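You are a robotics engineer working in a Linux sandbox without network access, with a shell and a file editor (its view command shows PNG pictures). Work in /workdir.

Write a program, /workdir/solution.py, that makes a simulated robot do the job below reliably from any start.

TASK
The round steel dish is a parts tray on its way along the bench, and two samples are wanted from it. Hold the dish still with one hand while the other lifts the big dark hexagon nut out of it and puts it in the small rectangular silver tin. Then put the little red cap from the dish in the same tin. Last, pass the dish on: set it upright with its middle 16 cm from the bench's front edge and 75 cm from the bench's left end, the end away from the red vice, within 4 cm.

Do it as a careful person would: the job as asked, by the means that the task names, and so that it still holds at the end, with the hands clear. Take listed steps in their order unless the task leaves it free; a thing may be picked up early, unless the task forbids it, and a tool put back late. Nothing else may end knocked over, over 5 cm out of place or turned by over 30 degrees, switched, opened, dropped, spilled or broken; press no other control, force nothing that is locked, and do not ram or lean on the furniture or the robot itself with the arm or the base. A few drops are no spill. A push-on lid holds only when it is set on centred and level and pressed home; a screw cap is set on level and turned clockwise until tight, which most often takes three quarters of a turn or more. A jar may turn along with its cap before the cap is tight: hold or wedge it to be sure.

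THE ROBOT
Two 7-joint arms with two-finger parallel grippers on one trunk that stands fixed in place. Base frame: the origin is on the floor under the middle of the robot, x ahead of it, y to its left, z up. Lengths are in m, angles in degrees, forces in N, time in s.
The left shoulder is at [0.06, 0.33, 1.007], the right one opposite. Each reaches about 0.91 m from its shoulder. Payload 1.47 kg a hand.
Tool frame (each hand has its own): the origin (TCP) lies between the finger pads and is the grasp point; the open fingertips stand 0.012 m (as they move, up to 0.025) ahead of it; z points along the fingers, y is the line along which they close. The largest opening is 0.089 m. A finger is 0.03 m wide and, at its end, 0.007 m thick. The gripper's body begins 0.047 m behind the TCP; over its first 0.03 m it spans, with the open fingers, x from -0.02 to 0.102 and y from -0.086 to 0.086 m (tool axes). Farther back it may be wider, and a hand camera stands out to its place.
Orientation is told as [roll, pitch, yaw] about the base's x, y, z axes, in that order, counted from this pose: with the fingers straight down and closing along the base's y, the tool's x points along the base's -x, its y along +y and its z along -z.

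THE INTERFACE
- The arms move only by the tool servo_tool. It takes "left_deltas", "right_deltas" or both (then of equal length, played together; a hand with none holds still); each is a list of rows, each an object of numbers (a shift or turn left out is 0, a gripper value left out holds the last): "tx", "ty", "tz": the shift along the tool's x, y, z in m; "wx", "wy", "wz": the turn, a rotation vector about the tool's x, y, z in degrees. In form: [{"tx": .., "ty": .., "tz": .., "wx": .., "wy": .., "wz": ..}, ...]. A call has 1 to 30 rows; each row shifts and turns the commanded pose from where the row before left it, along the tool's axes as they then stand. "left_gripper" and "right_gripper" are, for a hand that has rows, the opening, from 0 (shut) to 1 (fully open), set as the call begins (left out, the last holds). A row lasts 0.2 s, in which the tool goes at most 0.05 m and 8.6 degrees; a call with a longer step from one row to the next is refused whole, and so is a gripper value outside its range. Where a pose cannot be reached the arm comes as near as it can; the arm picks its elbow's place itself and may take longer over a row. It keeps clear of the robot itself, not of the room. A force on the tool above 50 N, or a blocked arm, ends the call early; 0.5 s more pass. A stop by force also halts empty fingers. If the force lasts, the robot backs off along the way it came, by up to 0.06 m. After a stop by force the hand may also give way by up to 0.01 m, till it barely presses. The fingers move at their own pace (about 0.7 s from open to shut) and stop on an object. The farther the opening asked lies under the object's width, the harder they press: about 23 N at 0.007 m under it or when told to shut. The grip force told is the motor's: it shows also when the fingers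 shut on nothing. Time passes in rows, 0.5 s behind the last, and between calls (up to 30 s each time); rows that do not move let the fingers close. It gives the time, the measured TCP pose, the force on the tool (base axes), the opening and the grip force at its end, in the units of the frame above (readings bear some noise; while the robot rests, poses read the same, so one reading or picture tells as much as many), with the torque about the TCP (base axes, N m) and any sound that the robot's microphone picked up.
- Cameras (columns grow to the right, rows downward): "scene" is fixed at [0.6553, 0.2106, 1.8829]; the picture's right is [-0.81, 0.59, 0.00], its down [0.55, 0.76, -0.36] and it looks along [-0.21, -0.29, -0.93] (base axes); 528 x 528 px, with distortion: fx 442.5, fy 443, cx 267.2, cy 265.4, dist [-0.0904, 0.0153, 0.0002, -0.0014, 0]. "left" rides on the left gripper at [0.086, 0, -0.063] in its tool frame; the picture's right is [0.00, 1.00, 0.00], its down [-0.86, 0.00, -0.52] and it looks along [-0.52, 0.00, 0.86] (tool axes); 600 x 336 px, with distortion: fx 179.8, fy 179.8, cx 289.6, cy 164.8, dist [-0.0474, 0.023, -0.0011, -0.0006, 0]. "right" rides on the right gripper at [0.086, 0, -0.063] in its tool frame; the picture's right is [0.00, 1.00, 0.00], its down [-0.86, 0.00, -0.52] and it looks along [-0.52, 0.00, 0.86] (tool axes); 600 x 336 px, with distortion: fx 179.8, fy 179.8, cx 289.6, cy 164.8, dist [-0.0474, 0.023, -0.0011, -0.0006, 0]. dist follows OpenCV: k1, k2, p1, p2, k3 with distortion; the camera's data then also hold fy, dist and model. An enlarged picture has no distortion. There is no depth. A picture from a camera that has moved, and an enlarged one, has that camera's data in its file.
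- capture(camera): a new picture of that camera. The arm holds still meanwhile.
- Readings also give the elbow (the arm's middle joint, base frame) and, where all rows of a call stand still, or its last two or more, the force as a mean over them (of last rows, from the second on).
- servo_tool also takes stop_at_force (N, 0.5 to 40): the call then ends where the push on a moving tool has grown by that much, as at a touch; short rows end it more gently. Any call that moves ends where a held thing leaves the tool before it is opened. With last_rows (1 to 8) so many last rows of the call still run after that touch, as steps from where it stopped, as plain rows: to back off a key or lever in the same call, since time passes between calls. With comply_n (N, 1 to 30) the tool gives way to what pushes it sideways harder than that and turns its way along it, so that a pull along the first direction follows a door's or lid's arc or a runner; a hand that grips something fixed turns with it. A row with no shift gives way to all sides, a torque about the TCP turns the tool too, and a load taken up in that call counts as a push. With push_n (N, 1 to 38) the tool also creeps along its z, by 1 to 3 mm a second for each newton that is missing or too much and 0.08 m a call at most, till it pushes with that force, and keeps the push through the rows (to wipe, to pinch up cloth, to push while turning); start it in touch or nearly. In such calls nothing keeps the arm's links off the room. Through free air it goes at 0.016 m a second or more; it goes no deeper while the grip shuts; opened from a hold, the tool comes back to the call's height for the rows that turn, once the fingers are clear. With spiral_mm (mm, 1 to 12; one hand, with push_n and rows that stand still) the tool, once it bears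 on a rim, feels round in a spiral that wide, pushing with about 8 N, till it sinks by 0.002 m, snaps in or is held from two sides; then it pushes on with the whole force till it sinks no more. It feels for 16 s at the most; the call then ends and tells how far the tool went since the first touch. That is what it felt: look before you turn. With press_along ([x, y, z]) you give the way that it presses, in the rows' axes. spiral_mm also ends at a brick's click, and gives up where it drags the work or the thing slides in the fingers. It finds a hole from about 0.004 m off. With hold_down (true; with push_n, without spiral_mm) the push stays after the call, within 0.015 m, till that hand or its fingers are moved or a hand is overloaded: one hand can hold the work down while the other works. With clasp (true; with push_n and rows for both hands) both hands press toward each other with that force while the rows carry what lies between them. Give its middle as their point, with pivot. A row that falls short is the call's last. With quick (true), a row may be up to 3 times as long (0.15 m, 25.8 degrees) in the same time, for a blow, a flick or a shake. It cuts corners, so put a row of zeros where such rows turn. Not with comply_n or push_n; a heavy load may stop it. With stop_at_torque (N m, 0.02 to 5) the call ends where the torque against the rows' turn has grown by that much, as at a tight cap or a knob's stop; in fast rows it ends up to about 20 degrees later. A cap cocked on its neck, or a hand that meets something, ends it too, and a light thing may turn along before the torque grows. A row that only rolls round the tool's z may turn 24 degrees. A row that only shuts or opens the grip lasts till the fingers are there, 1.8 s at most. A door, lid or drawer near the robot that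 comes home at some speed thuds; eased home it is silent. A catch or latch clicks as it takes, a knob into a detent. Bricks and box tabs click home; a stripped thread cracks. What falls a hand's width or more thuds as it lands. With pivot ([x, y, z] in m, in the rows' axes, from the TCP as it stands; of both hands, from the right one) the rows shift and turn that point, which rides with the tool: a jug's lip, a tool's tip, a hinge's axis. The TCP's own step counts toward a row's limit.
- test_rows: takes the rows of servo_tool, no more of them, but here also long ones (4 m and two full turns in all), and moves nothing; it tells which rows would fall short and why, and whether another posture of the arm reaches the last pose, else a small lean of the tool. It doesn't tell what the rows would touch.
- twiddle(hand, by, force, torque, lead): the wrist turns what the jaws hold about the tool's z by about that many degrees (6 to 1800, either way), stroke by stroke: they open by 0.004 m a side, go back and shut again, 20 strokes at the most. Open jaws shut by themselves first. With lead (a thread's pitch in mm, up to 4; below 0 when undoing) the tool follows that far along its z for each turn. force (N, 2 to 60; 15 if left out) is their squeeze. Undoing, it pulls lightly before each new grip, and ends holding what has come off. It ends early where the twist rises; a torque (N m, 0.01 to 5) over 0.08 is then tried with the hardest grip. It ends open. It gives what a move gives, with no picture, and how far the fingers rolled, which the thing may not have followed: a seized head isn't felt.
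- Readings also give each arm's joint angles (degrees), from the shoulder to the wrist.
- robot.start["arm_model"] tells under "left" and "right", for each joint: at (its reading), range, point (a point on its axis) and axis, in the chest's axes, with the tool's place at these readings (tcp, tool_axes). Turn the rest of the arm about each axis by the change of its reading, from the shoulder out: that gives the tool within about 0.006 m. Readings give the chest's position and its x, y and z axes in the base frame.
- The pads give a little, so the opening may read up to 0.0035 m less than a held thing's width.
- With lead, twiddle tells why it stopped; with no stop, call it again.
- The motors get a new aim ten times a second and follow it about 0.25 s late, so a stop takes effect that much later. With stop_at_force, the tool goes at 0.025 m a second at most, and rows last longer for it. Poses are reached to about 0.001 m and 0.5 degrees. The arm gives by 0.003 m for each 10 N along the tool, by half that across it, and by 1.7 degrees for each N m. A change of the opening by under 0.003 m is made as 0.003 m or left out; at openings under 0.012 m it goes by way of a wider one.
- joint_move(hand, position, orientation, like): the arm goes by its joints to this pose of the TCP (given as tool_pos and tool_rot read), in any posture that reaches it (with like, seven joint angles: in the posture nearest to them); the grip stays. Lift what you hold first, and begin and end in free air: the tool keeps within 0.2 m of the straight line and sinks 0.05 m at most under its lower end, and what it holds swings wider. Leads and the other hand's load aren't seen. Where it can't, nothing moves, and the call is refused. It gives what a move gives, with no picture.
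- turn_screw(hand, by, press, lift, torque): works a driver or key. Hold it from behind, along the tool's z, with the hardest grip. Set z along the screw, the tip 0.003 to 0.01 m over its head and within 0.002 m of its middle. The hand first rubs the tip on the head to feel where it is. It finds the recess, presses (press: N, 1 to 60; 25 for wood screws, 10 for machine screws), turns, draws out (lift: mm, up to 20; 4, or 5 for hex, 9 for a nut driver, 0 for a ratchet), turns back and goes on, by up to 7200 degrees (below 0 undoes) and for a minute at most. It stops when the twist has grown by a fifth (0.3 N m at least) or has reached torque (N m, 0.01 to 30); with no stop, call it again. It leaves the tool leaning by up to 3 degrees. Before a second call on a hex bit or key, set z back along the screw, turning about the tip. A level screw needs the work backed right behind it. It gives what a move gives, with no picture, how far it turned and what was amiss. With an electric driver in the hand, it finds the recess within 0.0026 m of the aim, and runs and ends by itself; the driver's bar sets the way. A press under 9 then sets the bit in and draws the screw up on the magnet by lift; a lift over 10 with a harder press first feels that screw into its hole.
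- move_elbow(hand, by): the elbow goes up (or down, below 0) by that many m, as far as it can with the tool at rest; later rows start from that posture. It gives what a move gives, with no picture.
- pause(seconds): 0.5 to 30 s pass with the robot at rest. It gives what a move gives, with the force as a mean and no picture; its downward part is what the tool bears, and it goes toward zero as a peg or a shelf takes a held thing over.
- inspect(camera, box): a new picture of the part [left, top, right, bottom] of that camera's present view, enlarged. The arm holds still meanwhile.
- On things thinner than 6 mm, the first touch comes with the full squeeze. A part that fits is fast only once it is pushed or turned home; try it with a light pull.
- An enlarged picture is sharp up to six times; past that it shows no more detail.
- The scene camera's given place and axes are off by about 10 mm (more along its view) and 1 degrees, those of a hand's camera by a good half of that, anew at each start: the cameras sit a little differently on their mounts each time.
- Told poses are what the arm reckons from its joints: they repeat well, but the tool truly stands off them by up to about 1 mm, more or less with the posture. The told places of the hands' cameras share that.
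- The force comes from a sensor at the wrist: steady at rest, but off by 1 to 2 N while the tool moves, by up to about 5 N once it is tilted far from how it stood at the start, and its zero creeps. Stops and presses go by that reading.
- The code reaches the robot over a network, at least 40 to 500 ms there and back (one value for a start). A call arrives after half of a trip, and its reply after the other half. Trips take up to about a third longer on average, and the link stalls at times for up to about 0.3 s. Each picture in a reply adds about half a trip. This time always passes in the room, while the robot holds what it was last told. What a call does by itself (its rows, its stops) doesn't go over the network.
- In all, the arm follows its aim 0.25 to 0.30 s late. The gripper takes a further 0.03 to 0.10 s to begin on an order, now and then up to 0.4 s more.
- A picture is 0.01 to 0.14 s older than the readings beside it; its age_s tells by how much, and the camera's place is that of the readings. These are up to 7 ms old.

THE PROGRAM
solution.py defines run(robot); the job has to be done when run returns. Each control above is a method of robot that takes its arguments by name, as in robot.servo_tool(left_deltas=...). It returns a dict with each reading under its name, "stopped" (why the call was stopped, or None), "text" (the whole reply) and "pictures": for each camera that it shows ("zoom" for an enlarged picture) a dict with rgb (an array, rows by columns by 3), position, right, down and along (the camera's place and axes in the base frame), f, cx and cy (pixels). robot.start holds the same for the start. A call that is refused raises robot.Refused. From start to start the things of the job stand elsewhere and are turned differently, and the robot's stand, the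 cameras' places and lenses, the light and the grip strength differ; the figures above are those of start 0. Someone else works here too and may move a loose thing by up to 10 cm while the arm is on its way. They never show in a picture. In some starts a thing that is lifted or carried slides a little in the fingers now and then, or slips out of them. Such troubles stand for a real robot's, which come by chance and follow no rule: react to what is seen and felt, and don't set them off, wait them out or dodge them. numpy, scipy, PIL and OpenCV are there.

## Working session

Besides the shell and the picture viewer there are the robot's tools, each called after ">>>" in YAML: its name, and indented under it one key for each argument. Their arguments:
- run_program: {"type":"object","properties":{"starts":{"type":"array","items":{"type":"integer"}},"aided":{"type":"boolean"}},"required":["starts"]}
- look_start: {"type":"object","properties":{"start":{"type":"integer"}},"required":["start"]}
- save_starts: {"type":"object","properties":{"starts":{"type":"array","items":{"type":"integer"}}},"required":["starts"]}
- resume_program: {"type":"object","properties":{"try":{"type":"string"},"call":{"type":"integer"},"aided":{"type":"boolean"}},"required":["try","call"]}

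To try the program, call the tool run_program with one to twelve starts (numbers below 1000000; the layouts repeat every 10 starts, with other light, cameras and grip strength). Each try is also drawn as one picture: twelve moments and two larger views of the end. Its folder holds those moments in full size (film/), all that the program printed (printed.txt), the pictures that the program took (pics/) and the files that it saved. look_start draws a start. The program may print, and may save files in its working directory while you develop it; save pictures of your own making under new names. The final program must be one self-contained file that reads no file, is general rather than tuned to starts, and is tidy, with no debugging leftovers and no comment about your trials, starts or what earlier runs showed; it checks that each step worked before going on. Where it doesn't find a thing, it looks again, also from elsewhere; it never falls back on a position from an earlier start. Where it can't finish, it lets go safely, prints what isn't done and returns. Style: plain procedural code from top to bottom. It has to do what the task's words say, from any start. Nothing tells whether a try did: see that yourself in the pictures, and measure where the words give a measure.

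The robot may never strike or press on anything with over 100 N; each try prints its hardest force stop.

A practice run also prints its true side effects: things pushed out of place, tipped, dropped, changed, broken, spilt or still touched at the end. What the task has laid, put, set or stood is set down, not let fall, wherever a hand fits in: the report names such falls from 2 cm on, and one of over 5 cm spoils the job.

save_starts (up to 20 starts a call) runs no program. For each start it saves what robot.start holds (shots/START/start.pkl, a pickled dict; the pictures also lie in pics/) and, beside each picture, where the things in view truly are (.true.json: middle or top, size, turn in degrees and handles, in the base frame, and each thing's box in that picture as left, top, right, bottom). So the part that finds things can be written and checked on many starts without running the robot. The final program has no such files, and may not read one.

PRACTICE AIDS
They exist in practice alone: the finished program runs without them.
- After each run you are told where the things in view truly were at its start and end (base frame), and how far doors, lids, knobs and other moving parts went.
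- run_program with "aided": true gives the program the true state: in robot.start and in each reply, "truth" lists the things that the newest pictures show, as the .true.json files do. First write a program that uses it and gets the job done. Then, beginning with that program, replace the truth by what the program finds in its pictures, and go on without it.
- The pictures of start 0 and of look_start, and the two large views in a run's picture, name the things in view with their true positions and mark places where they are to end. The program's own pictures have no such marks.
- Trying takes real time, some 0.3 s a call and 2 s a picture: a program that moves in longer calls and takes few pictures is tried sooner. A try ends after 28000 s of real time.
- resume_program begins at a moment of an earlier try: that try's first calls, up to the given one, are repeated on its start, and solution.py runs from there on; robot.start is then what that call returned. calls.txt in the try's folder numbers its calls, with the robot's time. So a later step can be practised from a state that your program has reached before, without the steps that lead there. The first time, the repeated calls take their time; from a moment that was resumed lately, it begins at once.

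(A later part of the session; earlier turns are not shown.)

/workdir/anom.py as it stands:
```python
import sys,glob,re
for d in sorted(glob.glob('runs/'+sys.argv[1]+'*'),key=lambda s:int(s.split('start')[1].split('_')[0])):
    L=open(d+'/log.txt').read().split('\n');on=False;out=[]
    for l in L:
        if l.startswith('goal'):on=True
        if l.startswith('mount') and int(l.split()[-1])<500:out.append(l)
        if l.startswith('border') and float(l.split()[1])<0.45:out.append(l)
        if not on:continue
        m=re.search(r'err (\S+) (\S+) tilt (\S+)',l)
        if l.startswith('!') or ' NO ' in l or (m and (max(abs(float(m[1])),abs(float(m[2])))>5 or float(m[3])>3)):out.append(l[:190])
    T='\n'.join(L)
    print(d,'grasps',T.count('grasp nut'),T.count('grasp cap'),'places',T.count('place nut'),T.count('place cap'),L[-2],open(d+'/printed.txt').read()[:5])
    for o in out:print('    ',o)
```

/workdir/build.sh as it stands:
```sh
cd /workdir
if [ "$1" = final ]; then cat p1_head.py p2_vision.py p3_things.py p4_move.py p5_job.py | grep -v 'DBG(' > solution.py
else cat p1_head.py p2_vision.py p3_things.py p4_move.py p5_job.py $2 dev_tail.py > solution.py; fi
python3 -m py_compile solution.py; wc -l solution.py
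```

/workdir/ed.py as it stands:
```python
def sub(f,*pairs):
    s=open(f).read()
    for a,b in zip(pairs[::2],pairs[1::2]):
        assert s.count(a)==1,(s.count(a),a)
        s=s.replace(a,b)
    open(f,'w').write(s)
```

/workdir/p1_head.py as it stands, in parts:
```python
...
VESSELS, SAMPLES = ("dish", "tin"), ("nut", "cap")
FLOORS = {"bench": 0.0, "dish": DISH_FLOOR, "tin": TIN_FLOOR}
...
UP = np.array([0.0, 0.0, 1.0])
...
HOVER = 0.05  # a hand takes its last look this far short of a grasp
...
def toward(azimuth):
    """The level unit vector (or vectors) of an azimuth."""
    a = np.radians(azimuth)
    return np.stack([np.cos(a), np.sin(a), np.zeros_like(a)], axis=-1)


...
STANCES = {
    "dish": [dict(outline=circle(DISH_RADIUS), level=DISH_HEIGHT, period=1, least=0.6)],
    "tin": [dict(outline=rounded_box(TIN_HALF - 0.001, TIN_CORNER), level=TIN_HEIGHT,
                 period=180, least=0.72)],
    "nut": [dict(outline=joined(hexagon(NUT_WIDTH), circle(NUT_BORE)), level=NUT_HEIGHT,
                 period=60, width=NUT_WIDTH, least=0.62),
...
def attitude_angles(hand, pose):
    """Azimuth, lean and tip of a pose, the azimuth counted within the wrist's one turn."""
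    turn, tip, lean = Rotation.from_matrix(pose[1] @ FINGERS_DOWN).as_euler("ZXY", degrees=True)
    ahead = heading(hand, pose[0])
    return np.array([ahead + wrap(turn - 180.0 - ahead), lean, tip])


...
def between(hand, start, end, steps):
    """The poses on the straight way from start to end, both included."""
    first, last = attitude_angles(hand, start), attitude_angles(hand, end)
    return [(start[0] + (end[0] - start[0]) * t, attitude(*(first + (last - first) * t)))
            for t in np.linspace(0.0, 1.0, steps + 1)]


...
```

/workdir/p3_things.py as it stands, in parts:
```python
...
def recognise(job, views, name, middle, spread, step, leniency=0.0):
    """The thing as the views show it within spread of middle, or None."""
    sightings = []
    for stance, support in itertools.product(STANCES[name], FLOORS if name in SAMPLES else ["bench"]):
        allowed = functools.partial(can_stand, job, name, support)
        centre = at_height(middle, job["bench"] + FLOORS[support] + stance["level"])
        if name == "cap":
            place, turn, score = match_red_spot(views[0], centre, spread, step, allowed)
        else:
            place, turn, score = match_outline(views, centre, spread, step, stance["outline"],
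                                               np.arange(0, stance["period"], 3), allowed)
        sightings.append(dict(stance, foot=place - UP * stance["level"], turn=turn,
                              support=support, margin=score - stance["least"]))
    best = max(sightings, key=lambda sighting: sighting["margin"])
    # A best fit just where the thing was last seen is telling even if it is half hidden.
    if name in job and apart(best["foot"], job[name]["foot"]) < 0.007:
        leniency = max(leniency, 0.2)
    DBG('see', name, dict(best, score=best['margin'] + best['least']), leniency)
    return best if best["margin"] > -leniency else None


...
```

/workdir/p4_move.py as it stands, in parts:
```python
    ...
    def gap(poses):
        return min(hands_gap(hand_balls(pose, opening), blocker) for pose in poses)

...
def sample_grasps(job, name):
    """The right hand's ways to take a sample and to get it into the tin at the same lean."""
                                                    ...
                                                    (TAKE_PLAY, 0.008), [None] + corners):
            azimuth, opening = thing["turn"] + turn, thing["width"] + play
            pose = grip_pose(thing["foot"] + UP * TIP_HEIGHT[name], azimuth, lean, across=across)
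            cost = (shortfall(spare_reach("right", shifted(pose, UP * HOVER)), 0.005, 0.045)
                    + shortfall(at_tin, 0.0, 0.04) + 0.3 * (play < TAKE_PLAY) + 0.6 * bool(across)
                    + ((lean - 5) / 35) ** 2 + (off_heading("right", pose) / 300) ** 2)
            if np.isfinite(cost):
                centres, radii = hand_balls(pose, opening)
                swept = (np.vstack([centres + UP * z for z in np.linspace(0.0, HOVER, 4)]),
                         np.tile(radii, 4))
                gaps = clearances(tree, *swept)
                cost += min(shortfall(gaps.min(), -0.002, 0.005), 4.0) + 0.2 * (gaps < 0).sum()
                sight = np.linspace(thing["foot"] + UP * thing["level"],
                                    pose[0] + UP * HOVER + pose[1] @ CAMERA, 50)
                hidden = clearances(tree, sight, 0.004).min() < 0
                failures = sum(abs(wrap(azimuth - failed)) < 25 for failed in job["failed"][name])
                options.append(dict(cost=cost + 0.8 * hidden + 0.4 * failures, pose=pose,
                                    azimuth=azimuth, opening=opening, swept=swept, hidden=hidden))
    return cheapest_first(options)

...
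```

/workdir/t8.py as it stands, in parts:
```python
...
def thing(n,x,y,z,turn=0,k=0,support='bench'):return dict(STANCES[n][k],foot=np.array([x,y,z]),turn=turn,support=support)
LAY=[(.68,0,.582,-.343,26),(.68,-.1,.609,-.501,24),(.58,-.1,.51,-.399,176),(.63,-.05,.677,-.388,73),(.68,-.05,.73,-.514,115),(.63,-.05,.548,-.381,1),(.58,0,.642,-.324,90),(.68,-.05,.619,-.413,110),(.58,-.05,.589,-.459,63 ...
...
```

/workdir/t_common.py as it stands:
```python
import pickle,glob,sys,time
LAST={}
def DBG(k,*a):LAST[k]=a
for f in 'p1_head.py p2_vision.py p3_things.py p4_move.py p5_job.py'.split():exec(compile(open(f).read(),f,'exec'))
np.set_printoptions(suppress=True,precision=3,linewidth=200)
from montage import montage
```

```bash
cd /workdir && python3 anom.py 018 | cut -c1-150; sed -n '/grasp cap/,$p' runs/018_start79/log.txt | sed -E 's/ J [^|]*\|//' | grep -v '^  glide' | cut -c1-170; bash build.sh final; awk 'length>100{print FILENAME": "FNR": "$0}' p[1-5]*.py | grep -v DBG
```

```text
runs/018_start67 grasps 1 2 places 1 2 cpu 20.41163484 pics 32 The c
     ! glide right 0.612 -0.394 1.010 -69 15 0 e 163.8 w 0.0 F 0.0 0.3 1.0 stopped in row 9 (right hand): the held thing left the tool; the commanded 
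       see cap #25 0.648 -0.278 0.929 0.0 15 bench 1.00 ok err 1 -1 tilt 180
       see cap #26 0.646 -0.277 0.929 0.0 15 bench 1.00 ok err -1 0 tilt 180
       see cap #28 0.613 -0.394 0.933 0.0 15 tin 0.99 ok err 0 -0 tilt 180
runs/018_start69 grasps 1 1 places 1 1 cpu 18.524565706 pics 30 Done:
runs/018_start70 grasps 1 1 places 1 1 cpu 18.179710492 pics 30 Done:
     border 0.44 (array([5.28000838e-01, 1.91983781e-04, 9.20000000e-01]), -0.5)
runs/018_start71 grasps 1 1 places 1 1 cpu 18.87684128 pics 30 Done:
     border 0.41 (array([0.516, 0.   , 0.936]), 0.0)
runs/018_start72 grasps 1 1 places 1 1 cpu 19.418722232 pics 30 Done:
runs/018_start73 grasps 1 1 places 1 1 cpu 18.740713559 pics 30 Done:
runs/018_start74 grasps 1 1 places 1 1 cpu 17.894782748 pics 30 Done:
runs/018_start75 grasps 1 1 places 1 1 cpu 19.04864522 pics 32 Done:
     border 0.42 (array([ 4.70003046e-01, -6.98122840e-04,  9.40000000e-01]), 0.5)
runs/018_start76 grasps 1 1 places 1 1 cpu 18.421989788999998 pics 30 Done:
     ! glide right 0.638 -0.315 0.963 21 15 0 e 7.0 w 0.0301 F -0.1 0.1 0.2 stopped in row 10 (right hand): the force on the tool changed by as much a
runs/018_start77 grasps 1 1 places 1 1 cpu 18.303958785 pics 30 Done:
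     border 0.42 (array([ 5.28003351e-01, -3.83952942e-04,  9.20000000e-01]), 1.0)
     ! glide right 0.624 -0.428 0.964 -69 20 0 e 3.7 w 0.0301 F 0.4 0.0 0.3 stopped in row 11 (right hand): the force on the tool changed by as much a
runs/018_start78 grasps 1 1 places 1 1 cpu 18.594989612000003 pics 30 Done:
runs/018_start79 grasps 1 3 places 1 2 cpu 21.845897852 pics 34 The c
     ! glide right 0.664 -0.322 0.963 59 20 0 e 2.3 w 0.03 F -0.1 0.6 0.7 stopped in row 11 (right hand): the force on the tool changed by as much as 
     ! glide right 0.646 -0.356 1.009 59 10 0 e 112.2 w 0.0 F -0.2 0.7 0.1 stopped in row 9 (right hand): the held thing left the tool; the commanded 
       see cap #25 0.689 -0.140 0.929 0.0 15 bench 1.00 ok err 0 0 tilt 90
       see cap #26 0.688 -0.142 0.929 0.0 15 bench 1.00 ok err -1 -2 tilt 90
     ! glide right 0.688 -0.148 0.958 90 25 0 e 30.6 w 0.0288 F -0.5 0.9 0.6 stopped in row 3 (right hand): the force on the tool changed by as much a
       see cap #27 0.689 -0.140 0.929 0.0 15 bench 1.00 ok err 0 0 tilt 90
       see cap #28 0.689 -0.138 0.929 0.0 15 bench 0.94 ok err 0 2 tilt 90
     ! glide right 0.686 -0.152 0.956 -105 -10 0 e 1.4 w 0.0288 F -0.4 0.4 1.1 stopped in row 8 (right hand): the force on the tool changed by as much
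       see cap #30 0.638 -0.356 0.933 0.0 15 tin 1.00 ok err 0 -0 tilt 90
     ! glide left 0.670 0.258 0.973 10 0 20 e 13.7 w 0.0041 F 0.4 -2.1 3.5 stopped in row 4 (left hand): the force on the tool changed by as much as w
grasp cap 45 10 0 cost 0.11 gap 0.308 left 0.028 [0.0, -0.4, -0.2]
  see cap #24 0.655 -0.031 0.943 0.0 15 dish 1.00 ok err 0 -0 tilt 0
place cap 59 10 0 cost 0.23
! glide right 0.646 -0.356 1.009 59 10 0 e 112.2 w 0.0 F -0.2 0.7 0.1 stopped in row 9 (right hand): the held thing left the tool; the commanded  t 150.1
  see dish #25 0.679 -0.052 0.929 0.0 1 bench 0.83 ok err -1 -1 tilt 0
  see tin #25 0.655 -0.334 0.929 63.0 180 bench 0.90 ok err -2 2 tilt 0
  see cap #25 0.689 -0.140 0.929 0.0 15 bench 1.00 ok err 0 0 tilt 90
grasp cap 90 25 0 cost 0.73 gap 0.416 left 0.028 [0.3, -0.1, -0.5]
  see cap #26 0.688 -0.142 0.929 0.0 15 bench 1.00 ok err -1 -2 tilt 90
! glide right 0.688 -0.148 0.958 90 25 0 e 30.6 w 0.0288 F -0.5 0.9 0.6 stopped in row 3 (right hand): the force on the tool changed by as much as  t 168.0
  see dish #27 0.680 -0.052 0.929 0.0 1 bench 0.77 ok err 0 -1 tilt 0
  see tin #27 0.655 -0.334 0.929 63.0 180 bench 0.90 ok err -2 2 tilt 0
  see cap #27 0.689 -0.140 0.929 0.0 15 bench 1.00 ok err 0 0 tilt 90
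grasp cap -105 -10 0 cost 0.96 gap 0.439 left 0.028 [0.1, -0.4, 0.0]
  see cap #28 0.689 -0.138 0.929 0.0 15 bench 0.94 ok err 0 2 tilt 90
! glide right 0.686 -0.152 0.956 -105 -10 0 e 1.4 w 0.0288 F -0.4 0.4 1.1 stopped in row 8 (right hand): the force on the tool changed by as much as  t 190.5
place cap 60 -10 0 cost 0.33
  see tin #29 0.657 -0.336 0.929 63.0 180 bench 0.78 ok err 0 0 tilt 0
  see tin #30 0.656 -0.336 0.929 63.0 180 bench 0.93 ok err -1 0 tilt 0
  see cap #30 0.638 -0.356 0.933 0.0 15 tin 1.00 ok err 0 -0 tilt 90
  see dish #31 0.681 -0.050 0.929 0.0 1 bench 0.89 ok err 1 1 tilt 0
  see dish #32 0.682 -0.049 0.929 0.0 1 bench 0.63 ok err 2 2 tilt 0
! glide left 0.670 0.258 0.973 10 0 20 e 13.7 w 0.0041 F 0.4 -2.1 3.5 stopped in row 4 (left hand): the force on the tool changed by as much as w t 243.3
  see dish #33 0.682 0.178 0.929 0.0 1 bench 0.85 ok err 1 1 tilt 0
cpu 21.845897852 pics 34
1141 solution.py
p3_things.py: 84:     for stance, support in itertools.product(STANCES[name], FLOORS if name in SAMPLES else ["bench"]):
p4_move.py: 73:         if all(gap(between(hand, a, b, 12)) >= wanted for a, b in zip([start] + stations, stations)):
```

```bash
cd /workdir && python3 - <<'E'
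from ed import sub
sub('p3_things.py','''    sightings = []
    for stance, support in itertools.product(STANCES[name], FLOORS if name in SAMPLES else ["bench"]):
''','''    sightings, supports = [], list(FLOORS) if name in SAMPLES else ["bench"]
    for stance, support in itertools.product(STANCES[name], supports):
''')
sub('p4_move.py','''        if all(gap(between(hand, a, b, 12)) >= wanted for a, b in zip([start] + stations, stations)):
''','''        legs = zip([start] + stations, stations)
        if all(gap(between(hand, a, b, 12)) >= wanted for a, b in legs):
''',
'''                swept = (np.vstack([centres + UP * z for z in np.linspace(0.0, HOVER, 4)]),
                         np.tile(radii, 4))
''','''                swept = (np.vstack([centres + UP * z for z in np.linspace(0.0, HOVER, 8)]),
                         np.tile(radii, 8))
''','+ 0.2 * (gaps < 0).sum()','+ 0.1 * (gaps < 0).sum()')
E
python3 t3.py; timeout 500 python3 t8.py
```

```text
0.02542940554883888
-0.0051135389988010704
0 hold [-20.  15.  20.] 0.49 | nut [30. 20.] c0.38/0.15 g0.017 -> 29 gap 0.0057 r 0.219 [ 0.02 -0.  ] | cap [60. 15.] c0.12/0.12 g-0.042 -> 29 gap 0.0068 r 0.231 [-0.02  0.  ] 5.6s
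1 hold [-110.   15.  -20.] 0.57 | nut [90. 20.] c0.42/0.02 g0.022 -> 23 gap 0.0058 r 0.164 [ 0.02 -0.  ] | cap [-15.  10.] c0.04/0.04 g-0.034 -> 23 gap 0.0088 r 0.156 [-0.02 -0.  ] 6.3s
2 hold [-110.   15.  -20.] 0.33 | nut [90. 15.] c0.19/0.00 g0.021 -> -9 gap 0.0057 r 0.267 [-0.02  0.  ] | cap [-30.   5.] c0.04/0.04 g-0.050 -> -9 gap 0.0086 r 0.257 [ 0.02 -0.  ] 7.7s
3 hold [40. 15. 20.] 0.33 | nut [90. 15.] c0.18/0.00 g0.021 -> 75 gap 0.0059 r 0.077 [-0.02  0.  ] | cap [-30.   5.] c0.04/0.04 g-0.055 -> 65 gap 0.0085 r 0.070 [ 0.02 -0.  ] 7.0s
4 hold [-20.  15.  20.] 0.63 | nut [30. 20.] c0.38/0.10 g0.017 -> -65 gap 0.0059 r 0.041 [-0.02 -0.  ] | cap [60. 15.] c0.11/0.11 g-0.042 -> -65 gap 0.0074 r 0.048 [ 0.018 -0.   ] 5.5s
5 hold [40. 15. 20.] 0.33 | nut [90. 15.] c0.18/0.00 g0.021 -> 4 gap 0.0058 r 0.270 [-0.02  0.  ] | cap [-30.   5.] c0.04/0.04 g-0.055 -> 4 gap 0.0086 r 0.190 [ 0.02 -0.  ] 7.1s
6 hold [40. 15. 20.] 0.32 | nut [90. 15.] c0.18/0.00 g0.021 -> 91 gap 0.0060 r 0.096 [-0.02 -0.  ] | cap [-30.   5.] c0.05/0.05 g-0.055 -> -89 gap 0.0087 r 0.099 [0.02 0.  ] 7.4s
7 hold [-20.  15.  20.] 0.63 | nut [30. 20.] c0.38/0.08 g0.017 -> -68 gap 0.0058 r 0.153 [-0.02  0.  ] | cap [60. 10.] c0.08/0.08 g-0.043 -> -68 gap 0.0088 r 0.146 [ 0.02 -0.  ] 5.8s
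8 hold [-110.   15.  -20.] 0.33 | nut [90. 15.] c0.18/0.00 g0.021 -> 66 gap 0.0058 r 0.147 [-0.02  0.  ] | cap [-30.   5.] c0.04/0.04 g-0.050 -> 56 gap 0.0085 r 0.140 [ 0.02 -0.  ] 7.2s
9 hold [-20.  15.  20.] 0.63 | nut [30. 20.] c0.38/0.08 g0.017 -> 59 gap 0.0056 r 0.124 [ 0.02 -0.  ] | cap [60. 10.] c0.08/0.08 g-0.043 -> 59 gap 0.0084 r 0.116 [-0.02  0.  ] 5.7s
capwall 40 feasible 1.00 median cost 1.37
capoutd 40 feasible 0.60 median cost 2.48
capnear 40 feasible 0.78 median cost 0.85
captin 40 feasible 0.97 median cost 0.94
nutwall 33 feasible 0.97 median cost 1.32
nutcap 24 feasible 1.00 median cost 0.63
nutoutd 40 feasible 0.65 median cost 1.93
nutnear 40 feasible 0.90 median cost 0.60
nuttin 40 feasible 0.95 median cost 0.65
nutSwall 32 feasible 0.66 median cost 1.29
nutScap 18 feasible 0.83 median cost 0.76
nutSoutd 40 feasible 0.35 median cost 6.33
nutSnear 40 feasible 0.60 median cost 1.34
nutStin 40 feasible 0.72 median cost 1.13
```

```bash
cd /workdir && cat > t14.py <<'E'
from t8 import *
def one(a):
    l,b,r=a;dx,dy,tx,ty,tt=LAY[l]
    job=dict(failed={'nut':[],'cap':[]},bench=.93,dish=thing('dish',dx,dy,.93),tin=thing('tin',tx,ty,.93,tt))
    job['cap']=thing('cap',*(job['dish']['foot']+toward(float(b))*r))
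    g=sample_grasps(job,'cap')
    return '%4.1f(%4.0f,%3.0f)'%(g[0]['cost'],*attitude_angles('right',g[0]['pose'])[:2]) if g else 'none'
if __name__=='__main__':
    with Pool(2) as P:
        for l in (0,4,5,8):
            for r in(.074,.08,.087,.095):print(l,r,' '.join(P.map(one,[(l,b,r) for b in(-160,-130,-110,-90,-70,-50,-20)])))
E
python3 t14.py
```

```text
0 0.074  2.8( 120,-10)  2.6( 135,-20)  3.0( 150,-30)  2.4( -90,-10)  3.0(  15, 20)  3.1(  30, 30)  3.1(-120,-30)
0 0.08  1.6(  15, 10)  1.5(-120,-10)  1.2(-105,-10)  1.3( -90,-10)  6.6(  90, 45)  7.2(  30, 25)  7.3(  30, 30)
0 0.087  1.1( 180,-10)  0.9(-120,  0)  0.9(-105,  0)  1.0(-105,-10)  2.3(-105,-10)  6.8( -30, 25)  6.8(  -0, 25)
0 0.095  0.1(  15, 15)  0.1(  45, 15)  0.1(  75, 15)  0.2(  90, 15)  1.0(  60, 10)  2.1(  60, 30)  5.5(  -0, 30)
4 0.074  2.6( 105,-20)  2.6( 135,-20)  3.0( 150,-30)  2.8( -90,-10)  3.0(  15, 20)  3.1(  30, 30)  3.0(-120,-30)
4 0.08  2.0(  15, 10)  2.0(  45, 10)  1.8(-105,-10)  1.7( -90,-10)  3.5( -90,-10)  7.1(  -0, 10)  7.3(  30, 30)
4 0.087  1.7(  15, 35)  1.6(-120,-10)  1.6( -90,-10)  1.5( -90,-15)  2.4( -90,-10)  6.2( -30, 20)  6.4(   0, 25)
4 0.095  0.1(  15, 15)  0.1(  45, 15)  0.2(  75, 15)  0.2(  90, 15)  1.1(  60, 10)  1.9( -30, 15)  1.8( -15, 25)
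5 0.074  2.6( 105,-20)  2.6( 135,-20)  2.7( -30,-10)  2.1( -90,-10)  3.0(  15, 20)  3.1(  30,  0)  3.0(-120,-30)
5 0.08  1.6(  15, 10)  1.5(-120,-10)  1.2(-105,-10)  0.9( -90,  0)  1.1( -75,-10)  1.9( -45,  0)  6.2( -15, 10)
5 0.087  1.4(  30,  5)  0.8(-120,  0)  0.8(-105,  5)  0.7( -90,  5)  0.7( -60,  0)  1.1( -45, 10)  1.7( -15, 10)
5 0.095  0.1(  15, 15)  0.1(  45, 15)  0.1(  75, 15)  0.1( -90,  5)  0.2( -75,  0)  0.5( -45, 10)  0.9( -15, 20)
8 0.074  2.5( 105,-20)  2.6( 135,-20)  2.5( -15,-20)  2.1( -90,-10)  3.0(  15, 20)  2.8(  30,  0)  2.9(  60,  0)
8 0.08  1.6(  15, 10)  1.5(-120,-10)  1.2(-105,-10)  0.9( -90,  0)  1.1( -75,-10)  1.1( -45,  0)  1.5( -15,  0)
8 0.087  1.0( 180,  0)  0.9(-120,  0)  0.8(-105,  5)  0.7( -90,  5)  0.7( -60,  0)  0.7( -45,  5)  0.7( -15,  5)
8 0.095  0.1(  15, 15)  0.1(  45, 15)  0.1(  75, 15)  0.1( -90,  5)  0.1( -75,  0)  0.1( -45,  0)  0.2( -15,  5)
```

```bash
cd /workdir && bash build.sh final && awk 'length>100' solution.py; grep -nE 'DBG|truth|open\(|pickle|HARNESS' solution.py; python3 -m pyflakes solution.py 2>&1 | head; python3 - <<'E'
import ast,re
s=open('solution.py').read();t=ast.parse(s)
names=[n.name for n in t.body if isinstance(n,ast.FunctionDef)]+[x.id for n in t.body if isinstance(n,ast.Assign) for tg in n.targets for x in ast.walk(tg) if isinstance(x,ast.Name)]
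print('unused',[n for n in names if len(re.findall(r'\b'+n+r'\b',s))<2])
E
sed -n '/^def take_dish/,$p' solution.py
```

```text
1142 solution.py
python3.13: No module named pyflakes
unused []
def take_dish(job, grasp):
    """Close the left hand on the dish's wall. False if the dish isn't there any more."""
    if grasp is None:
        raise RuntimeError("the hands can't get at the dish")
    expected = job["dish"]["foot"]
    hover = shifted(grasp["pose"], grasp["back"] * HOVER)
    if hands_gap(hand_balls(hover, WALL_OPENING), balls_of(job, "right")) < 0.1:
        travel(job, "right", shifted(pose_of(job, "right"), np.array([-0.04, -0.14, 0.0])))
    if not (reach(job, "left", hover)
            and spot(job, "left", take_view(job, "left"), "dish", expected)
            and apart(job["dish"]["foot"], expected) < 0.008):
        return False
    note(job, "dish", dict(job["dish"], foot=expected))
    glide(job, {"left": grasp["pose"]}, pace=0.006, stop_at_force=5.0)
    job["hold"] = grasp
    if short_of(job, "left", grasp["pose"]) < 0.005:
        set_fingers(job, "left", 0.0)
        if is_gripping(job, "left") and job["reading"]["left_width"] < 0.012:
            return True
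    release_dish(job)
    return False


def release_dish(job):
    """Let go of the dish, if the left hand is at it, and draw back along its wall."""
    grasp = job.pop("hold", None)
    if grasp:
        set_fingers(job, "left", WALL_OPENING)
        glide(job, {"left": shifted(pose_of(job, "left"), grasp["back"] * HOVER)}, pace=0.012)


def hold_dish_still(job):
    """Have the left hand hold the dish so that the right hand can get at the nut."""
    for _ in range(ATTEMPTS):
        if is_gripping(job, "left"):
            return
        if "hold" not in job and take_dish(job, holding_grasp(job)):
            return
        release_dish(job)
        park(job, "left")
        for name in ("dish",) + SAMPLES:
            find(job, "right", name, job[name]["foot"])
    raise RuntimeError("the left hand got no hold on the dish")


def close_on(job, name, grasp):
    """Lower the right hand into a grasp and shut it; back out unless it feels the sample."""
    thing, pose = job[name], grasp["pose"]
    if grasp["opening"] < job["reading"]["right_width"] - 0.003:
        set_fingers(job, "right", grasp["opening"])
    glide(job, {"right": shifted(pose, UP * 0.035)}, pace=0.01)
    if not glide(job, {"right": pose}, pace=0.005, stop_at_force=4.0):
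        glide(job, {"right": shifted(pose_of(job, "right"), UP * 0.001)})
    if short_of(job, "right", pose) < 0.006:
        set_fingers(job, "right", 0.0)
        if abs(job["reading"]["right_width"] - thing["width"]) < 0.0055:
            job["taken"] = pose_of(job, "right")
            job["carry_z"] = job["taken"][0][2] - thing["foot"][2] + job["bench"] + CARRY_HEIGHT
            return True
        set_fingers(job, "right", grasp["opening"])
    glide(job, {"right": shifted(pose, UP * HOVER)}, pace=0.012)
    return False


def take_sample(job, name):
    """Take a sample with the right hand, after a last look from just above it."""
    for _ in range(ATTEMPTS):
        grasps = beside(sample_grasps(job, name), balls_of(job, "left"))
        if not grasps:
            if "hold" not in job:
                raise RuntimeError(f"the right hand can't get at the {name}")
            release_dish(job)  # to take hold anew, where it leaves room
            park(job, "left")
            return False
        grasp, expected = grasps[0], job[name]
        if not reach(job, "right", shifted(grasp["pose"], UP * HOVER)):
            break
        set_fingers(job, "right", expected["width"] + TAKE_PLAY)
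        seen = spot(job, "right", take_view(job, "right"), name, expected["foot"])
        if not (seen or grasp["hidden"]) or apart(job[name]["foot"], expected["foot"]) > 0.012:
            break
        if stands_alike(job[name], expected, 0.004):
            pose = shifted(grasp["pose"], job[name]["foot"] - expected["foot"])
            if close_on(job, name, dict(grasp, pose=pose)):
                return True
            break
    job["failed"][name].append(grasp["azimuth"])
    return False


def carry(job, pose, pace=0.025):
    """Take the gripped sample to just over rim height above a pose. False if it is lost."""
    pose = at_height(pose[0], job["carry_z"]), pose[1]
    for station in way_round(job, "right", pose_of(job, "right"), pose):
        if not (is_at(job, "right", station, 0.003) or glide(job, {"right": station}, pace)):
            job["reading"] = job["robot"].pause(seconds=0.5)
        if not is_gripping(job, "right"):
            return False
    settle(job, "right", pose)
    return is_gripping(job, "right")


def lift(job):
    return carry(job, pose_of(job, "right"), pace=0.008)


def release_sample(job):
    """Open the right hand a little and draw it straight up."""
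    set_fingers(job, "right", job["reading"]["right_width"] + RELEASE_PLAY)
    glide(job, {"right": shifted(pose_of(job, "right"), UP * HOVER)}, pace=0.012)


def put_back(job):
    """Set the gripped sample down where it was taken."""
    if lift(job) and carry(job, job["taken"]):
        glide(job, {"right": job["taken"]}, pace=0.005, stop_at_force=3.5)
        release_sample(job)


def watch_tin(job):
    """Make out the tin from just above it, turning the laden hand where the fingers hide it."""
    place, axes = pose_of(job, "right")
    lean, views = attitude_angles("right", (place, axes))[1], []
    for swing in (off_heading("right", (place, axes)), 80.0, -80.0, 0.0):
        if not carry(job, (place, attitude(heading("right", place) + swing, lean))):
            return False
        views.append(take_view(job, "right"))
        tin = recognise(job, views, "tin", job["tin"]["foot"], (0.14, 0.14), 0.001,
                        leniency=0.04 * len(views))
        if tin:
            note(job, "tin", tin)
            return True
    return False


def carry_to_tin(job, name):
    """Lift the gripped sample out and set it down in the tin, as far as that can be done."""
    blocked = []
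    for _ in range(ATTEMPTS):
        tin = job["tin"]
        pose = place_in_tin(job, name, blocked)
        if not (pose and lift(job) and carry(job, pose) and watch_tin(job)):
            return
        if not stands_alike(job["tin"], tin, 0.005):
            continue
        if carry(job, pose):
            glide(job, {"right": pose}, pace=0.005, stop_at_force=3.5)
        if not is_gripping(job, "right"):
            return
        if short_of(job, "right", pose) < 0.013:
            release_sample(job)
            return
        blocked.append(pose)


def move_sample(job, name):
    """Bring a sample into the tin, and see it lie there."""
    for _ in range(ATTEMPTS):
        if job[name]["support"] == "tin":
            return
        if name == "nut" and job[name]["support"] == "dish":
            hold_dish_still(job)
        near = job[name]["foot"]
        if take_sample(job, name):
            carry_to_tin(job, name)
            if is_gripping(job, "right"):  # the tin is gone, or this grip doesn't get into it
                put_back(job)
                find(job, "right", "tin", job["tin"]["foot"])
            else:
                if job["shut"]["right"]:
                    print(f"The {name} slipped out of the fingers; looking for it.")
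                place, axes = pose_of(job, "right")
                near = at_height(place + axes[:, 2] * FINGER_TIP, job["bench"] + TIN_FLOOR)
            del job[name]
        find(job, "right", name, near)
    if job[name]["support"] != "tin":
        raise RuntimeError(f"the {name} keeps getting away")


def lower_dish(job):
    """Set the held dish down, at the height at which it was taken."""
    place, axes = pose_of(job, "left")
    down = at_height(place, job["hold"]["pose"][0][2] - 0.0005)
    glide(job, {"left": (down, axes)}, pace=0.003, stop_at_force=6.0)


def pass_dish_on(job):
    """Carry the dish low over the bench to its new place, and see it stand there."""
    for _ in range(ATTEMPTS):
        find(job, "left", "dish", job["dish"]["foot"])
        if apart(job["dish"]["foot"], job["goal"]) < 0.02:
            return
        if take_dish(job, next(iter(wall_grasps(job, job["goal"])), None)):
            lifted = shifted(pose_of(job, "left"), UP * DISH_LIFT)
            there = shifted(lifted, job["goal"] - job["dish"]["foot"])
            if glide(job, {"left": lifted}, pace=0.004):
                glide(job, {"left": there}, pace=0.015)
            if is_gripping(job, "left"):
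                lower_dish(job)
            moved = at_height(pose_of(job, "left")[0] - lifted[0], 0.0)
            note(job, "dish", dict(job["dish"], foot=job["dish"]["foot"] + moved))
            release_dish(job)
    raise RuntimeError("the dish doesn't come to stand at its place")


def let_go(job):
    """Set down what the hands still hold, and take them clear."""
    if "taken" in job and is_gripping(job, "right"):
        put_back(job)
    if "hold" in job and is_gripping(job, "left"):
        lower_dish(job)
    release_dish(job)
    if "bench" in job:
        for hand in ("right", "left"):
            park(job, hand)


def run(robot):
    job = dict(robot=robot, reading=robot.start, shut=dict.fromkeys(HANDS, False),
               mounts={hand: np.zeros(6) for hand in HANDS}, failed={name: [] for name in SAMPLES})
    to_do = ["the nut into the tin", "the cap into the tin", "the dish to its new place"]
    try:
        survey(job)
        move_sample(job, "nut")
        to_do.pop(0)
        release_dish(job)
        park(job, "left")
        move_sample(job, "cap")
        to_do.pop(0)
        park(job, "right")
        pass_dish_on(job)
        print("Done: the nut and the cap are in the tin, and the dish is passed on.")
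    except (RuntimeError, robot.Refused) as trouble:
        print(f"Not done: {', '.join(to_do)} ({trouble}).")
    with contextlib.suppress(robot.Refused):
        let_go(job)
```

>>> run_program:
  starts: [100,211,322,433,544,655,766,877,988,1099,2040,3154]

```text
start 100: the program ran to its end; ended at 206 s after 95 calls; force stops 0; side effects: none; picture: runs/019_start100/film.png
truly, at the start (base frame, m): steel parts dish middle [0.68, 0.0, 0.951], turned -90.0 degrees; head nut middle [0.688, -0.012, 0.954], turned -90.0 degrees; small rocker cover middle [0.582, -0.343, 0.95], turned 116.0 degrees; dust cap middle [0.655, 0.02, 0.951], turned -90.0 degrees; workbench front edge top [0.645, 0.05, 0.93], turned -90.0 degrees
truly, at the end (base frame, m): steel parts dish middle [0.683, 0.24, 0.951], turned -89.0 degrees; head nut middle [0.601, -0.334, 0.944], turned -101.0 degrees; small rocker cover middle [0.582, -0.343, 0.95], turned 116.0 degrees; dust cap middle [0.566, -0.351, 0.941], turned -121.0 degrees; workbench front edge top [0.645, 0.05, 0.93], turned -90.0 degrees; spanner drawer middle [0.672, -0.285, 0.8], slid to 0.0 (shut 0.0, open 0.34); wire brush middle [0.821, 0.34, 0.948], turned -87.0 degrees
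truly, parts that move: spanner drawer slides from 0 (shut) to 340 (open) mm: 0 at the start, 0 to 0 on the way, 0 at the end; gauge plunger slides from 0 (shut) to 10 (open) mm: 2 at the start, 2 to 2 on the way, 2 at the end; socket drawer slides from 0 (shut) to 340 (open) mm: 0 at the start, 0 to 0 on the way, 0 at the end
Done: the nut and the cap are in the tin, and the dish is passed on.

start 211: the program ran to its end; ended at 125 s after 93 calls; force stops 0; side effects: none; picture: runs/019_start211/film.png
truly, at the start (base frame, m): steel parts dish middle [0.68, -0.1, 0.951], turned -90.0 degrees; head nut middle [0.688, -0.112, 0.954], turned -90.0 degrees; small rocker cover middle [0.609, -0.501, 0.95], turned 114.0 degrees; dust cap middle [0.655, -0.08, 0.951], turned -90.0 degrees; workbench front edge top [0.645, -0.05, 0.93], turned -90.0 degrees
truly, at the end (base frame, m): steel parts dish middle [0.68, -0.1, 0.951], turned -90.0 degrees; head nut middle [0.688, -0.112, 0.954], turned -90.0 degrees; small rocker cover middle [0.609, -0.501, 0.95], turned 114.0 degrees; dust cap middle [0.655, -0.08, 0.951], turned -90.0 degrees; workbench front edge top [0.645, -0.05, 0.93], turned -90.0 degrees; rubber mallet middle [0.845, -0.1, 0.959], turned -86.0 degrees; inlet valve middle [0.875, -0.53, 1.024], turned -90.0 degrees; spanner drawer middle [0.671, -0.385, 0.8], slid to 0.0 (shut 0.0, open 0.34); exhaust valve middle [0.875, -0.62, 1.024], turned -90.0 degrees; paint brush middle [0.96, -0.14, 0.937], turned -90.0 degrees; timber batten middle [0.985, -0.575, 0.967], turned -90.0 degrees
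truly, parts that move: spanner drawer slides from 0 (shut) to 340 (open) mm: 0 at the start, 0 to 0 on the way, 0 at the end; gauge plunger slides from 0 (shut) to 10 (open) mm: 2 at the start, 2 to 2 on the way, 2 at the end; lamp switch turns from -12 (shut) to 12 (open) degrees: 12 at the start, 12 to 12 on the way, 12 at the end
Not done: the nut into the tin, the cap into the tin, the dish to its new place (the tin is nowhere to be seen).

start 322: the program ran to its end; ended at 212 s after 101 calls; force stops 0; side effects: none; picture: runs/019_start322/film.png
truly, at the start (base frame, m): steel parts dish middle [0.58, -0.1, 0.951], turned -90.0 degrees; head nut middle [0.588, -0.112, 0.954], turned -90.0 degrees; small rocker cover middle [0.51, -0.399, 0.95], turned -94.0 degrees; dust cap middle [0.555, -0.08, 0.951], turned -90.0 degrees; workbench front edge top [0.545, -0.05, 0.93], turned -90.0 degrees
truly, at the end (base frame, m): steel parts dish middle [0.581, 0.137, 0.951], turned -93.0 degrees; head nut middle [0.533, -0.401, 0.944], turned -179.0 degrees; small rocker cover middle [0.51, -0.399, 0.95], turned -94.0 degrees; dust cap middle [0.491, -0.401, 0.941], turned -73.0 degrees; workbench front edge top [0.545, -0.05, 0.93], turned -90.0 degrees; wire brush middle [0.721, 0.24, 0.948], turned -87.0 degrees; spanner drawer middle [0.571, -0.385, 0.8], slid to 0.0 (shut 0.0, open 0.34); rubber mallet middle [0.745, -0.1, 0.959], turned -86.0 degrees; inlet valve middle [0.775, -0.53, 1.024], turned -90.0 degrees
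truly, parts that move: spanner drawer slides from 0 (shut) to 340 (open) mm: 0 at the start, 0 to 0 on the way, 0 at the end; gauge plunger slides from 0 (shut) to 10 (open) mm: 2 at the start, 2 to 2 on the way, 2 at the end; lamp switch turns from -12 (shut) to 12 (open) degrees: 12 at the start, 12 to 12 on the way, 12 at the end
Done: the nut and the cap are in the tin, and the dish is passed on.

start 433: the program ran to its end; ended at 185 s after 94 calls; force stops 0; side effects: none; picture: runs/019_start433/film.png
truly, at the start (base frame, m): steel parts dish middle [0.63, -0.05, 0.951], turned -90.0 degrees; head nut middle [0.638, -0.062, 0.954], turned -90.0 degrees; small rocker cover middle [0.677, -0.388, 0.95], turned -17.0 degrees; dust cap middle [0.605, -0.03, 0.951], turned -90.0 degrees; workbench front edge top [0.595, 0.0, 0.93], turned -90.0 degrees
truly, at the end (base frame, m): steel parts dish middle [0.633, 0.187, 0.951], turned -90.0 degrees; head nut middle [0.68, -0.376, 0.944], turned -175.0 degrees; small rocker cover middle [0.677, -0.388, 0.95], turned -17.0 degrees; dust cap middle [0.669, -0.41, 0.941], turned 14.0 degrees; workbench front edge top [0.595, 0.0, 0.93], turned -90.0 degrees; spanner drawer middle [0.621, -0.335, 0.8], slid to 0.0 (shut 0.0, open 0.34); wire brush middle [0.771, 0.29, 0.948], turned -87.0 degrees; rubber mallet middle [0.795, -0.05, 0.959], turned -86.0 degrees
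truly, parts that move: spanner drawer slides from 0 (shut) to 340 (open) mm: 0 at the start, 0 to 0 on the way, 0 at the end; gauge plunger slides from 0 (shut) to 10 (open) mm: 2 at the start, 2 to 2 on the way, 2 at the end; lamp switch turns from -12 (shut) to 12 (open) degrees: 12 at the start, 12 to 12 on the way, 12 at the end; socket drawer slides from 0 (shut) to 340 (open) mm: 0 at the start, 0 to 0 on the way, 0 at the end
Done: the nut and the cap are in the tin, and the dish is passed on.

start 544: the program ran to its end; ended at 225 s after 108 calls; force stops 0; side effects: none; picture: runs/019_start544/film.png
truly, at the start (base frame, m): steel parts dish middle [0.68, -0.05, 0.951], turned -90.0 degrees; head nut middle [0.688, -0.062, 0.954], turned -90.0 degrees; small rocker cover middle [0.73, -0.514, 0.95], turned 25.0 degrees; dust cap middle [0.655, -0.03, 0.951], turned -90.0 degrees; workbench front edge top [0.645, 0.0, 0.93], turned -90.0 degrees
truly, at the end (base frame, m): steel parts dish middle [0.682, 0.188, 0.951], turned -89.0 degrees; head nut middle [0.74, -0.535, 0.944], turned -176.0 degrees; small rocker cover middle [0.73, -0.514, 0.95], turned 25.0 degrees; dust cap middle [0.721, -0.501, 0.941], turned 116.0 degrees; workbench front edge top [0.645, 0.0, 0.93], turned -90.0 degrees; spanner drawer middle [0.671, -0.335, 0.8], slid to 0.0 (shut 0.0, open 0.34); wire brush middle [0.821, 0.29, 0.948], turned -87.0 degrees
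truly, parts that move: spanner drawer slides from 0 (shut) to 340 (open) mm: 0 at the start, 0 to 0 on the way, 0 at the end; gauge plunger slides from 0 (shut) to 10 (open) mm: 2 at the start, 2 to 2 on the way, 2 at the end; lamp switch turns from -12 (shut) to 12 (open) degrees: 12 at the start, 12 to 12 on the way, 12 at the end; socket drawer slides from 0 (shut) to 340 (open) mm: 0 at the start, 0 to 0 on the way, 0 at the end
The cap slipped out of the fingers; looking for it.
Done: the nut and the cap are in the tin, and the dish is passed on.

start 655: the program ran to its end; ended at 216 s after 92 calls; force stops 0; side effects: none; picture: runs/019_start655/film.png
truly, at the start (base frame, m): steel parts dish middle [0.63, -0.05, 0.951], turned -90.0 degrees; head nut middle [0.638, -0.062, 0.954], turned -90.0 degrees; small rocker cover middle [0.548, -0.381, 0.95], turned 91.0 degrees; dust cap middle [0.605, -0.03, 0.951], turned -90.0 degrees; workbench front edge top [0.595, 0.0, 0.93], turned -90.0 degrees
truly, at the end (base frame, m): steel parts dish middle [0.631, 0.18, 0.951], turned -93.0 degrees; head nut middle [0.533, -0.383, 0.944], turned -176.0 degrees; small rocker cover middle [0.548, -0.381, 0.95], turned 91.0 degrees; dust cap middle [0.572, -0.382, 0.941], turned -61.0 degrees; workbench front edge top [0.595, 0.0, 0.93], turned -90.0 degrees; spanner drawer middle [0.621, -0.335, 0.8], slid to 0.0 (shut 0.0, open 0.34); wire brush middle [0.771, 0.29, 0.948], turned -87.0 degrees; rubber mallet middle [0.795, -0.05, 0.959], turned -86.0 degrees
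truly, parts that move: spanner drawer slides from 0 (shut) to 340 (open) mm: 0 at the start, 0 to 0 on the way, 0 at the end; gauge plunger slides from 0 (shut) to 10 (open) mm: 2 at the start, 2 to 2 on the way, 2 at the end
Done: the nut and the cap are in the tin, and the dish is passed on.

start 766: the program ran to its end; ended at 188 s after 94 calls; force stops 0; side effects: none; picture: runs/019_start766/film.png
truly, at the start (base frame, m): steel parts dish middle [0.58, 0.0, 0.951], turned -90.0 degrees; head nut middle [0.588, -0.012, 0.954], turned -90.0 degrees; small rocker cover middle [0.642, -0.324, 0.95], turned 0.0 degrees; dust cap middle [0.555, 0.02, 0.951], turned -90.0 degrees; workbench front edge top [0.545, 0.05, 0.93], turned -90.0 degrees
truly, at the end (base frame, m): steel parts dish middle [0.584, 0.236, 0.951], turned -90.0 degrees; head nut middle [0.644, -0.303, 0.944], turned -100.0 degrees; small rocker cover middle [0.642, -0.324, 0.95], turned 0.0 degrees; dust cap middle [0.643, -0.346, 0.941], turned -151.0 degrees; workbench front edge top [0.545, 0.05, 0.93], turned -90.0 degrees; wire brush middle [0.721, 0.34, 0.948], turned -87.0 degrees; inlet valve middle [0.775, -0.43, 1.024], turned -90.0 degrees; rubber mallet middle [0.745, 0.0, 0.959], turned -86.0 degrees; exhaust valve middle [0.775, -0.52, 1.024], turned -90.0 degrees
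truly, parts that move: spanner drawer slides from 0 (shut) to 340 (open) mm: 0 at the start, 0 to 0 on the way, 0 at the end
Done: the nut and the cap are in the tin, and the dish is passed on.

start 877: the program ran to its end; ended at 176 s after 93 calls; force stops 0; side effects: none; picture: runs/019_start877/film.png
truly, at the start (base frame, m): steel parts dish middle [0.68, -0.05, 0.951], turned -90.0 degrees; head nut middle [0.688, -0.062, 0.954], turned -90.0 degrees; small rocker cover middle [0.619, -0.413, 0.95], turned -160.0 degrees; dust cap middle [0.655, -0.03, 0.951], turned -90.0 degrees; workbench front edge top [0.645, 0.0, 0.93], turned -90.0 degrees
truly, at the end (base frame, m): steel parts dish middle [0.682, 0.19, 0.951], turned -90.0 degrees; head nut middle [0.627, -0.431, 0.944], turned -178.0 degrees; small rocker cover middle [0.619, -0.413, 0.95], turned -160.0 degrees; dust cap middle [0.612, -0.393, 0.941], turned 157.0 degrees; workbench front edge top [0.645, 0.0, 0.93], turned -90.0 degrees; spanner drawer middle [0.671, -0.335, 0.8], slid to 0.0 (shut 0.0, open 0.34); wire brush middle [0.821, 0.29, 0.948], turned -87.0 degrees
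truly, parts that move: spanner drawer slides from 0 (shut) to 340 (open) mm: 0 at the start, 0 to 0 on the way, 0 at the end; gauge plunger slides from 0 (shut) to 10 (open) mm: 2 at the start, 2 to 2 on the way, 2 at the end
Done: the nut and the cap are in the tin, and the dish is passed on.

start 988: the program ran to its end; ended at 212 s after 112 calls; force stops 0; side effects: none; picture: runs/019_start988/film.png
truly, at the start (base frame, m): steel parts dish middle [0.58, -0.05, 0.951], turned -90.0 degrees; head nut middle [0.588, -0.062, 0.954], turned -90.0 degrees; small rocker cover middle [0.589, -0.459, 0.95], turned 153.0 degrees; dust cap middle [0.555, -0.03, 0.951], turned -90.0 degrees; workbench front edge top [0.545, 0.0, 0.93], turned -90.0 degrees
truly, at the end (base frame, m): steel parts dish middle [0.581, 0.187, 0.951], turned -91.0 degrees; head nut middle [0.58, -0.477, 0.944], turned -114.0 degrees; small rocker cover middle [0.589, -0.459, 0.95], turned 153.0 degrees; dust cap middle [0.597, -0.442, 0.941], turned -62.0 degrees; workbench front edge top [0.545, 0.0, 0.93], turned -90.0 degrees; wire brush middle [0.721, 0.29, 0.948], turned -87.0 degrees; spanner drawer middle [0.571, -0.335, 0.8], slid to 0.0 (shut 0.0, open 0.34); rubber mallet middle [0.745, -0.05, 0.959], turned -86.0 degrees; inlet valve middle [0.775, -0.48, 1.024], turned -90.0 degrees
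truly, parts that move: spanner drawer slides from 0 (shut) to 340 (open) mm: 0 at the start, 0 to 0 on the way, 0 at the end; gauge plunger slides from 0 (shut) to 10 (open) mm: 2 at the start, 2 to 2 on the way, 2 at the end; lamp switch turns from -12 (shut) to 12 (open) degrees: 12 at the start, 12 to 12 on the way, 12 at the end; socket drawer slides from 0 (shut) to 340 (open) mm: 0 at the start, 0 to 0 on the way, 0 at the end
Done: the nut and the cap are in the tin, and the dish is passed on.

start 1099: the program ran to its end; ended at 179 s after 91 calls; force stops 0; side effects: none; picture: runs/019_start1099/film.png
truly, at the start (base frame, m): steel parts dish middle [0.68, -0.05, 0.951], turned -90.0 degrees; head nut middle [0.688, -0.062, 0.954], turned -90.0 degrees; small rocker cover middle [0.657, -0.336, 0.95], turned 153.0 degrees; dust cap middle [0.655, -0.03, 0.951], turned -90.0 degrees; workbench front edge top [0.645, 0.0, 0.93], turned -90.0 degrees
truly, at the end (base frame, m): steel parts dish middle [0.683, 0.176, 0.951], turned -93.0 degrees; head nut middle [0.666, -0.318, 0.944], turned -61.0 degrees; small rocker cover middle [0.657, -0.336, 0.95], turned 153.0 degrees; dust cap middle [0.645, -0.355, 0.941], turned 165.0 degrees; workbench front edge top [0.645, 0.0, 0.93], turned -90.0 degrees; spanner drawer middle [0.671, -0.335, 0.8], slid to 0.0 (shut 0.0, open 0.34); wire brush middle [0.821, 0.29, 0.948], turned -87.0 degrees
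truly, parts that move: spanner drawer slides from 0 (shut) to 340 (open) mm: 0 at the start, 0 to 0 on the way, 0 at the end; gauge plunger slides from 0 (shut) to 10 (open) mm: 2 at the start, 2 to 2 on the way, 2 at the end
Done: the nut and the cap are in the tin, and the dish is passed on.

start 2040: the program ran to its end; ended at 174 s after 95 calls; force stops 0; side effects: none; picture: runs/019_start2040/film.png
truly, at the start (base frame, m): steel parts dish middle [0.68, 0.0, 0.951], turned -90.0 degrees; head nut middle [0.688, -0.012, 0.954], turned -90.0 degrees; small rocker cover middle [0.582, -0.343, 0.95], turned 116.0 degrees; dust cap middle [0.655, 0.02, 0.951], turned -90.0 degrees; workbench front edge top [0.645, 0.05, 0.93], turned -90.0 degrees
truly, at the end (base frame, m): steel parts dish middle [0.681, 0.238, 0.951], turned -90.0 degrees; head nut middle [0.601, -0.335, 0.944], turned -92.0 degrees; small rocker cover middle [0.582, -0.343, 0.95], turned 116.0 degrees; dust cap middle [0.563, -0.351, 0.941], turned -106.0 degrees; workbench front edge top [0.645, 0.05, 0.93], turned -90.0 degrees; spanner drawer middle [0.671, -0.285, 0.8], slid to 0.0 (shut 0.0, open 0.34); wire brush middle [0.821, 0.34, 0.948], turned -87.0 degrees
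truly, parts that move: spanner drawer slides from 0 (shut) to 340 (open) mm: 0 at the start, 0 to 0 on the way, 0 at the end; gauge plunger slides from 0 (shut) to 10 (open) mm: 2 at the start, 2 to 2 on the way, 2 at the end
Done: the nut and the cap are in the tin, and the dish is passed on.

start 3154: the program ran to its end; ended at 291 s after 171 calls; force stops 0; side effects: none; picture: runs/019_start3154/film.png
truly, at the start (base frame, m): steel parts dish middle [0.68, -0.05, 0.951], turned -90.0 degrees; head nut middle [0.688, -0.062, 0.954], turned -90.0 degrees; small rocker cover middle [0.73, -0.514, 0.95], turned 25.0 degrees; dust cap middle [0.655, -0.03, 0.951], turned -90.0 degrees; workbench front edge top [0.645, 0.0, 0.93], turned -90.0 degrees
truly, at the end (base frame, m): steel parts dish middle [0.673, -0.045, 0.951], turned -95.0 degrees; head nut middle [0.735, -0.525, 0.944], turned -115.0 degrees; small rocker cover middle [0.73, -0.514, 0.95], turned 25.0 degrees; dust cap middle [0.653, 0.005, 0.951], turned 43.0 degrees; workbench front edge top [0.645, 0.0, 0.93], turned -90.0 degrees; spanner drawer middle [0.672, -0.335, 0.8], slid to 0.0 (shut 0.0, open 0.34); wire brush middle [0.821, 0.29, 0.948], turned -87.0 degrees
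truly, parts that move: spanner drawer slides from 0 (shut) to 340 (open) mm: 0 at the start, 0 to 0 on the way, 0 at the end; gauge plunger slides from 0 (shut) to 10 (open) mm: 2 at the start, 2 to 2 on the way, 2 at the end; socket drawer slides from 0 (shut) to 340 (open) mm: 0 at the start, 0 to 0 on the way, 0 at the end
The cap slipped out of the fingers; looking for it.
Not done: the cap into the tin, the dish to its new place (the cap keeps getting away).
```

```bash
cd /workdir && cp solution.py my/final_v1.py && bash build.sh && cat montage.py && ls runs/019_start211/pics | grep png | tr '\n' ' '; ls runs/019_start3154/pics | grep png | tr '\n' ' '
```

```text
1191 solution.py
import sys,cv2,numpy as np
def montage(files,out,cols,scale=1.0,label=True):
    ims=[cv2.imread(f) if isinstance(f,str) else f for f in files]
    ims=[cv2.resize(i,None,fx=scale,fy=scale,interpolation=cv2.INTER_AREA if scale<1 else cv2.INTER_CUBIC) for i in ims]
    h=max(i.shape[0] for i in ims);w=max(i.shape[1] for i in ims)
    rows=(len(ims)+cols-1)//cols
    M=np.zeros((rows*h,cols*w,3),np.uint8)
    for k,i in enumerate(ims):
        i=i.copy()
        if label and isinstance(files[k],str): cv2.putText(i,files[k][-34:],(3,12),0,0.4,(0,255,255),1)
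        M[k//cols*h:k//cols*h+i.shape[0],k%cols*w:k%cols*w+i.shape[1]]=i
    cv2.imwrite(out,M)
if __name__=='__main__':
    montage(sys.argv[4:],sys.argv[1],int(sys.argv[2]),float(sys.argv[3]))
000_left.png 000_right.png 000_scene.png 005_left.png 006_right.png 008_left.png 009_right.png 012_left.png 013_right.png 015_left.png 016_right.png 019_left.png 020_right.png 023_left.png 024_right.png 027_left.png 041_right.png 048_right.png 055_right.png 062_right.png 069_right.png 076_right.png 083_right.png 090_right.png 097_right.png 104_right.png 000_left.png 000_right.png 000_scene.png 005_left.png 006_right.png 008_left.png 009_right.png 012_left.png 013_right.png 015_left.png 016_right.png 019_left.png 020_right.png 022_left.png 023_right.png 027_left.png 035_right.png 038_right.png 040_right.png 041_zoom.png 042_right.png 047_left.png 055_right.png 056_zoom.png 066_right.png 073_right.png 074_zoom.png 083_right.png 093_right.png 097_right.png 106_right.png 110_right.png 118_right.png 123_right.png 132_right.png 137_right.png 145_right.png 149_right.png 156_right.png 160_right.png 167_right.png 171_right.png 178_right.png 182_right.png 190_right.png 194_right.png 201_right.png 
```

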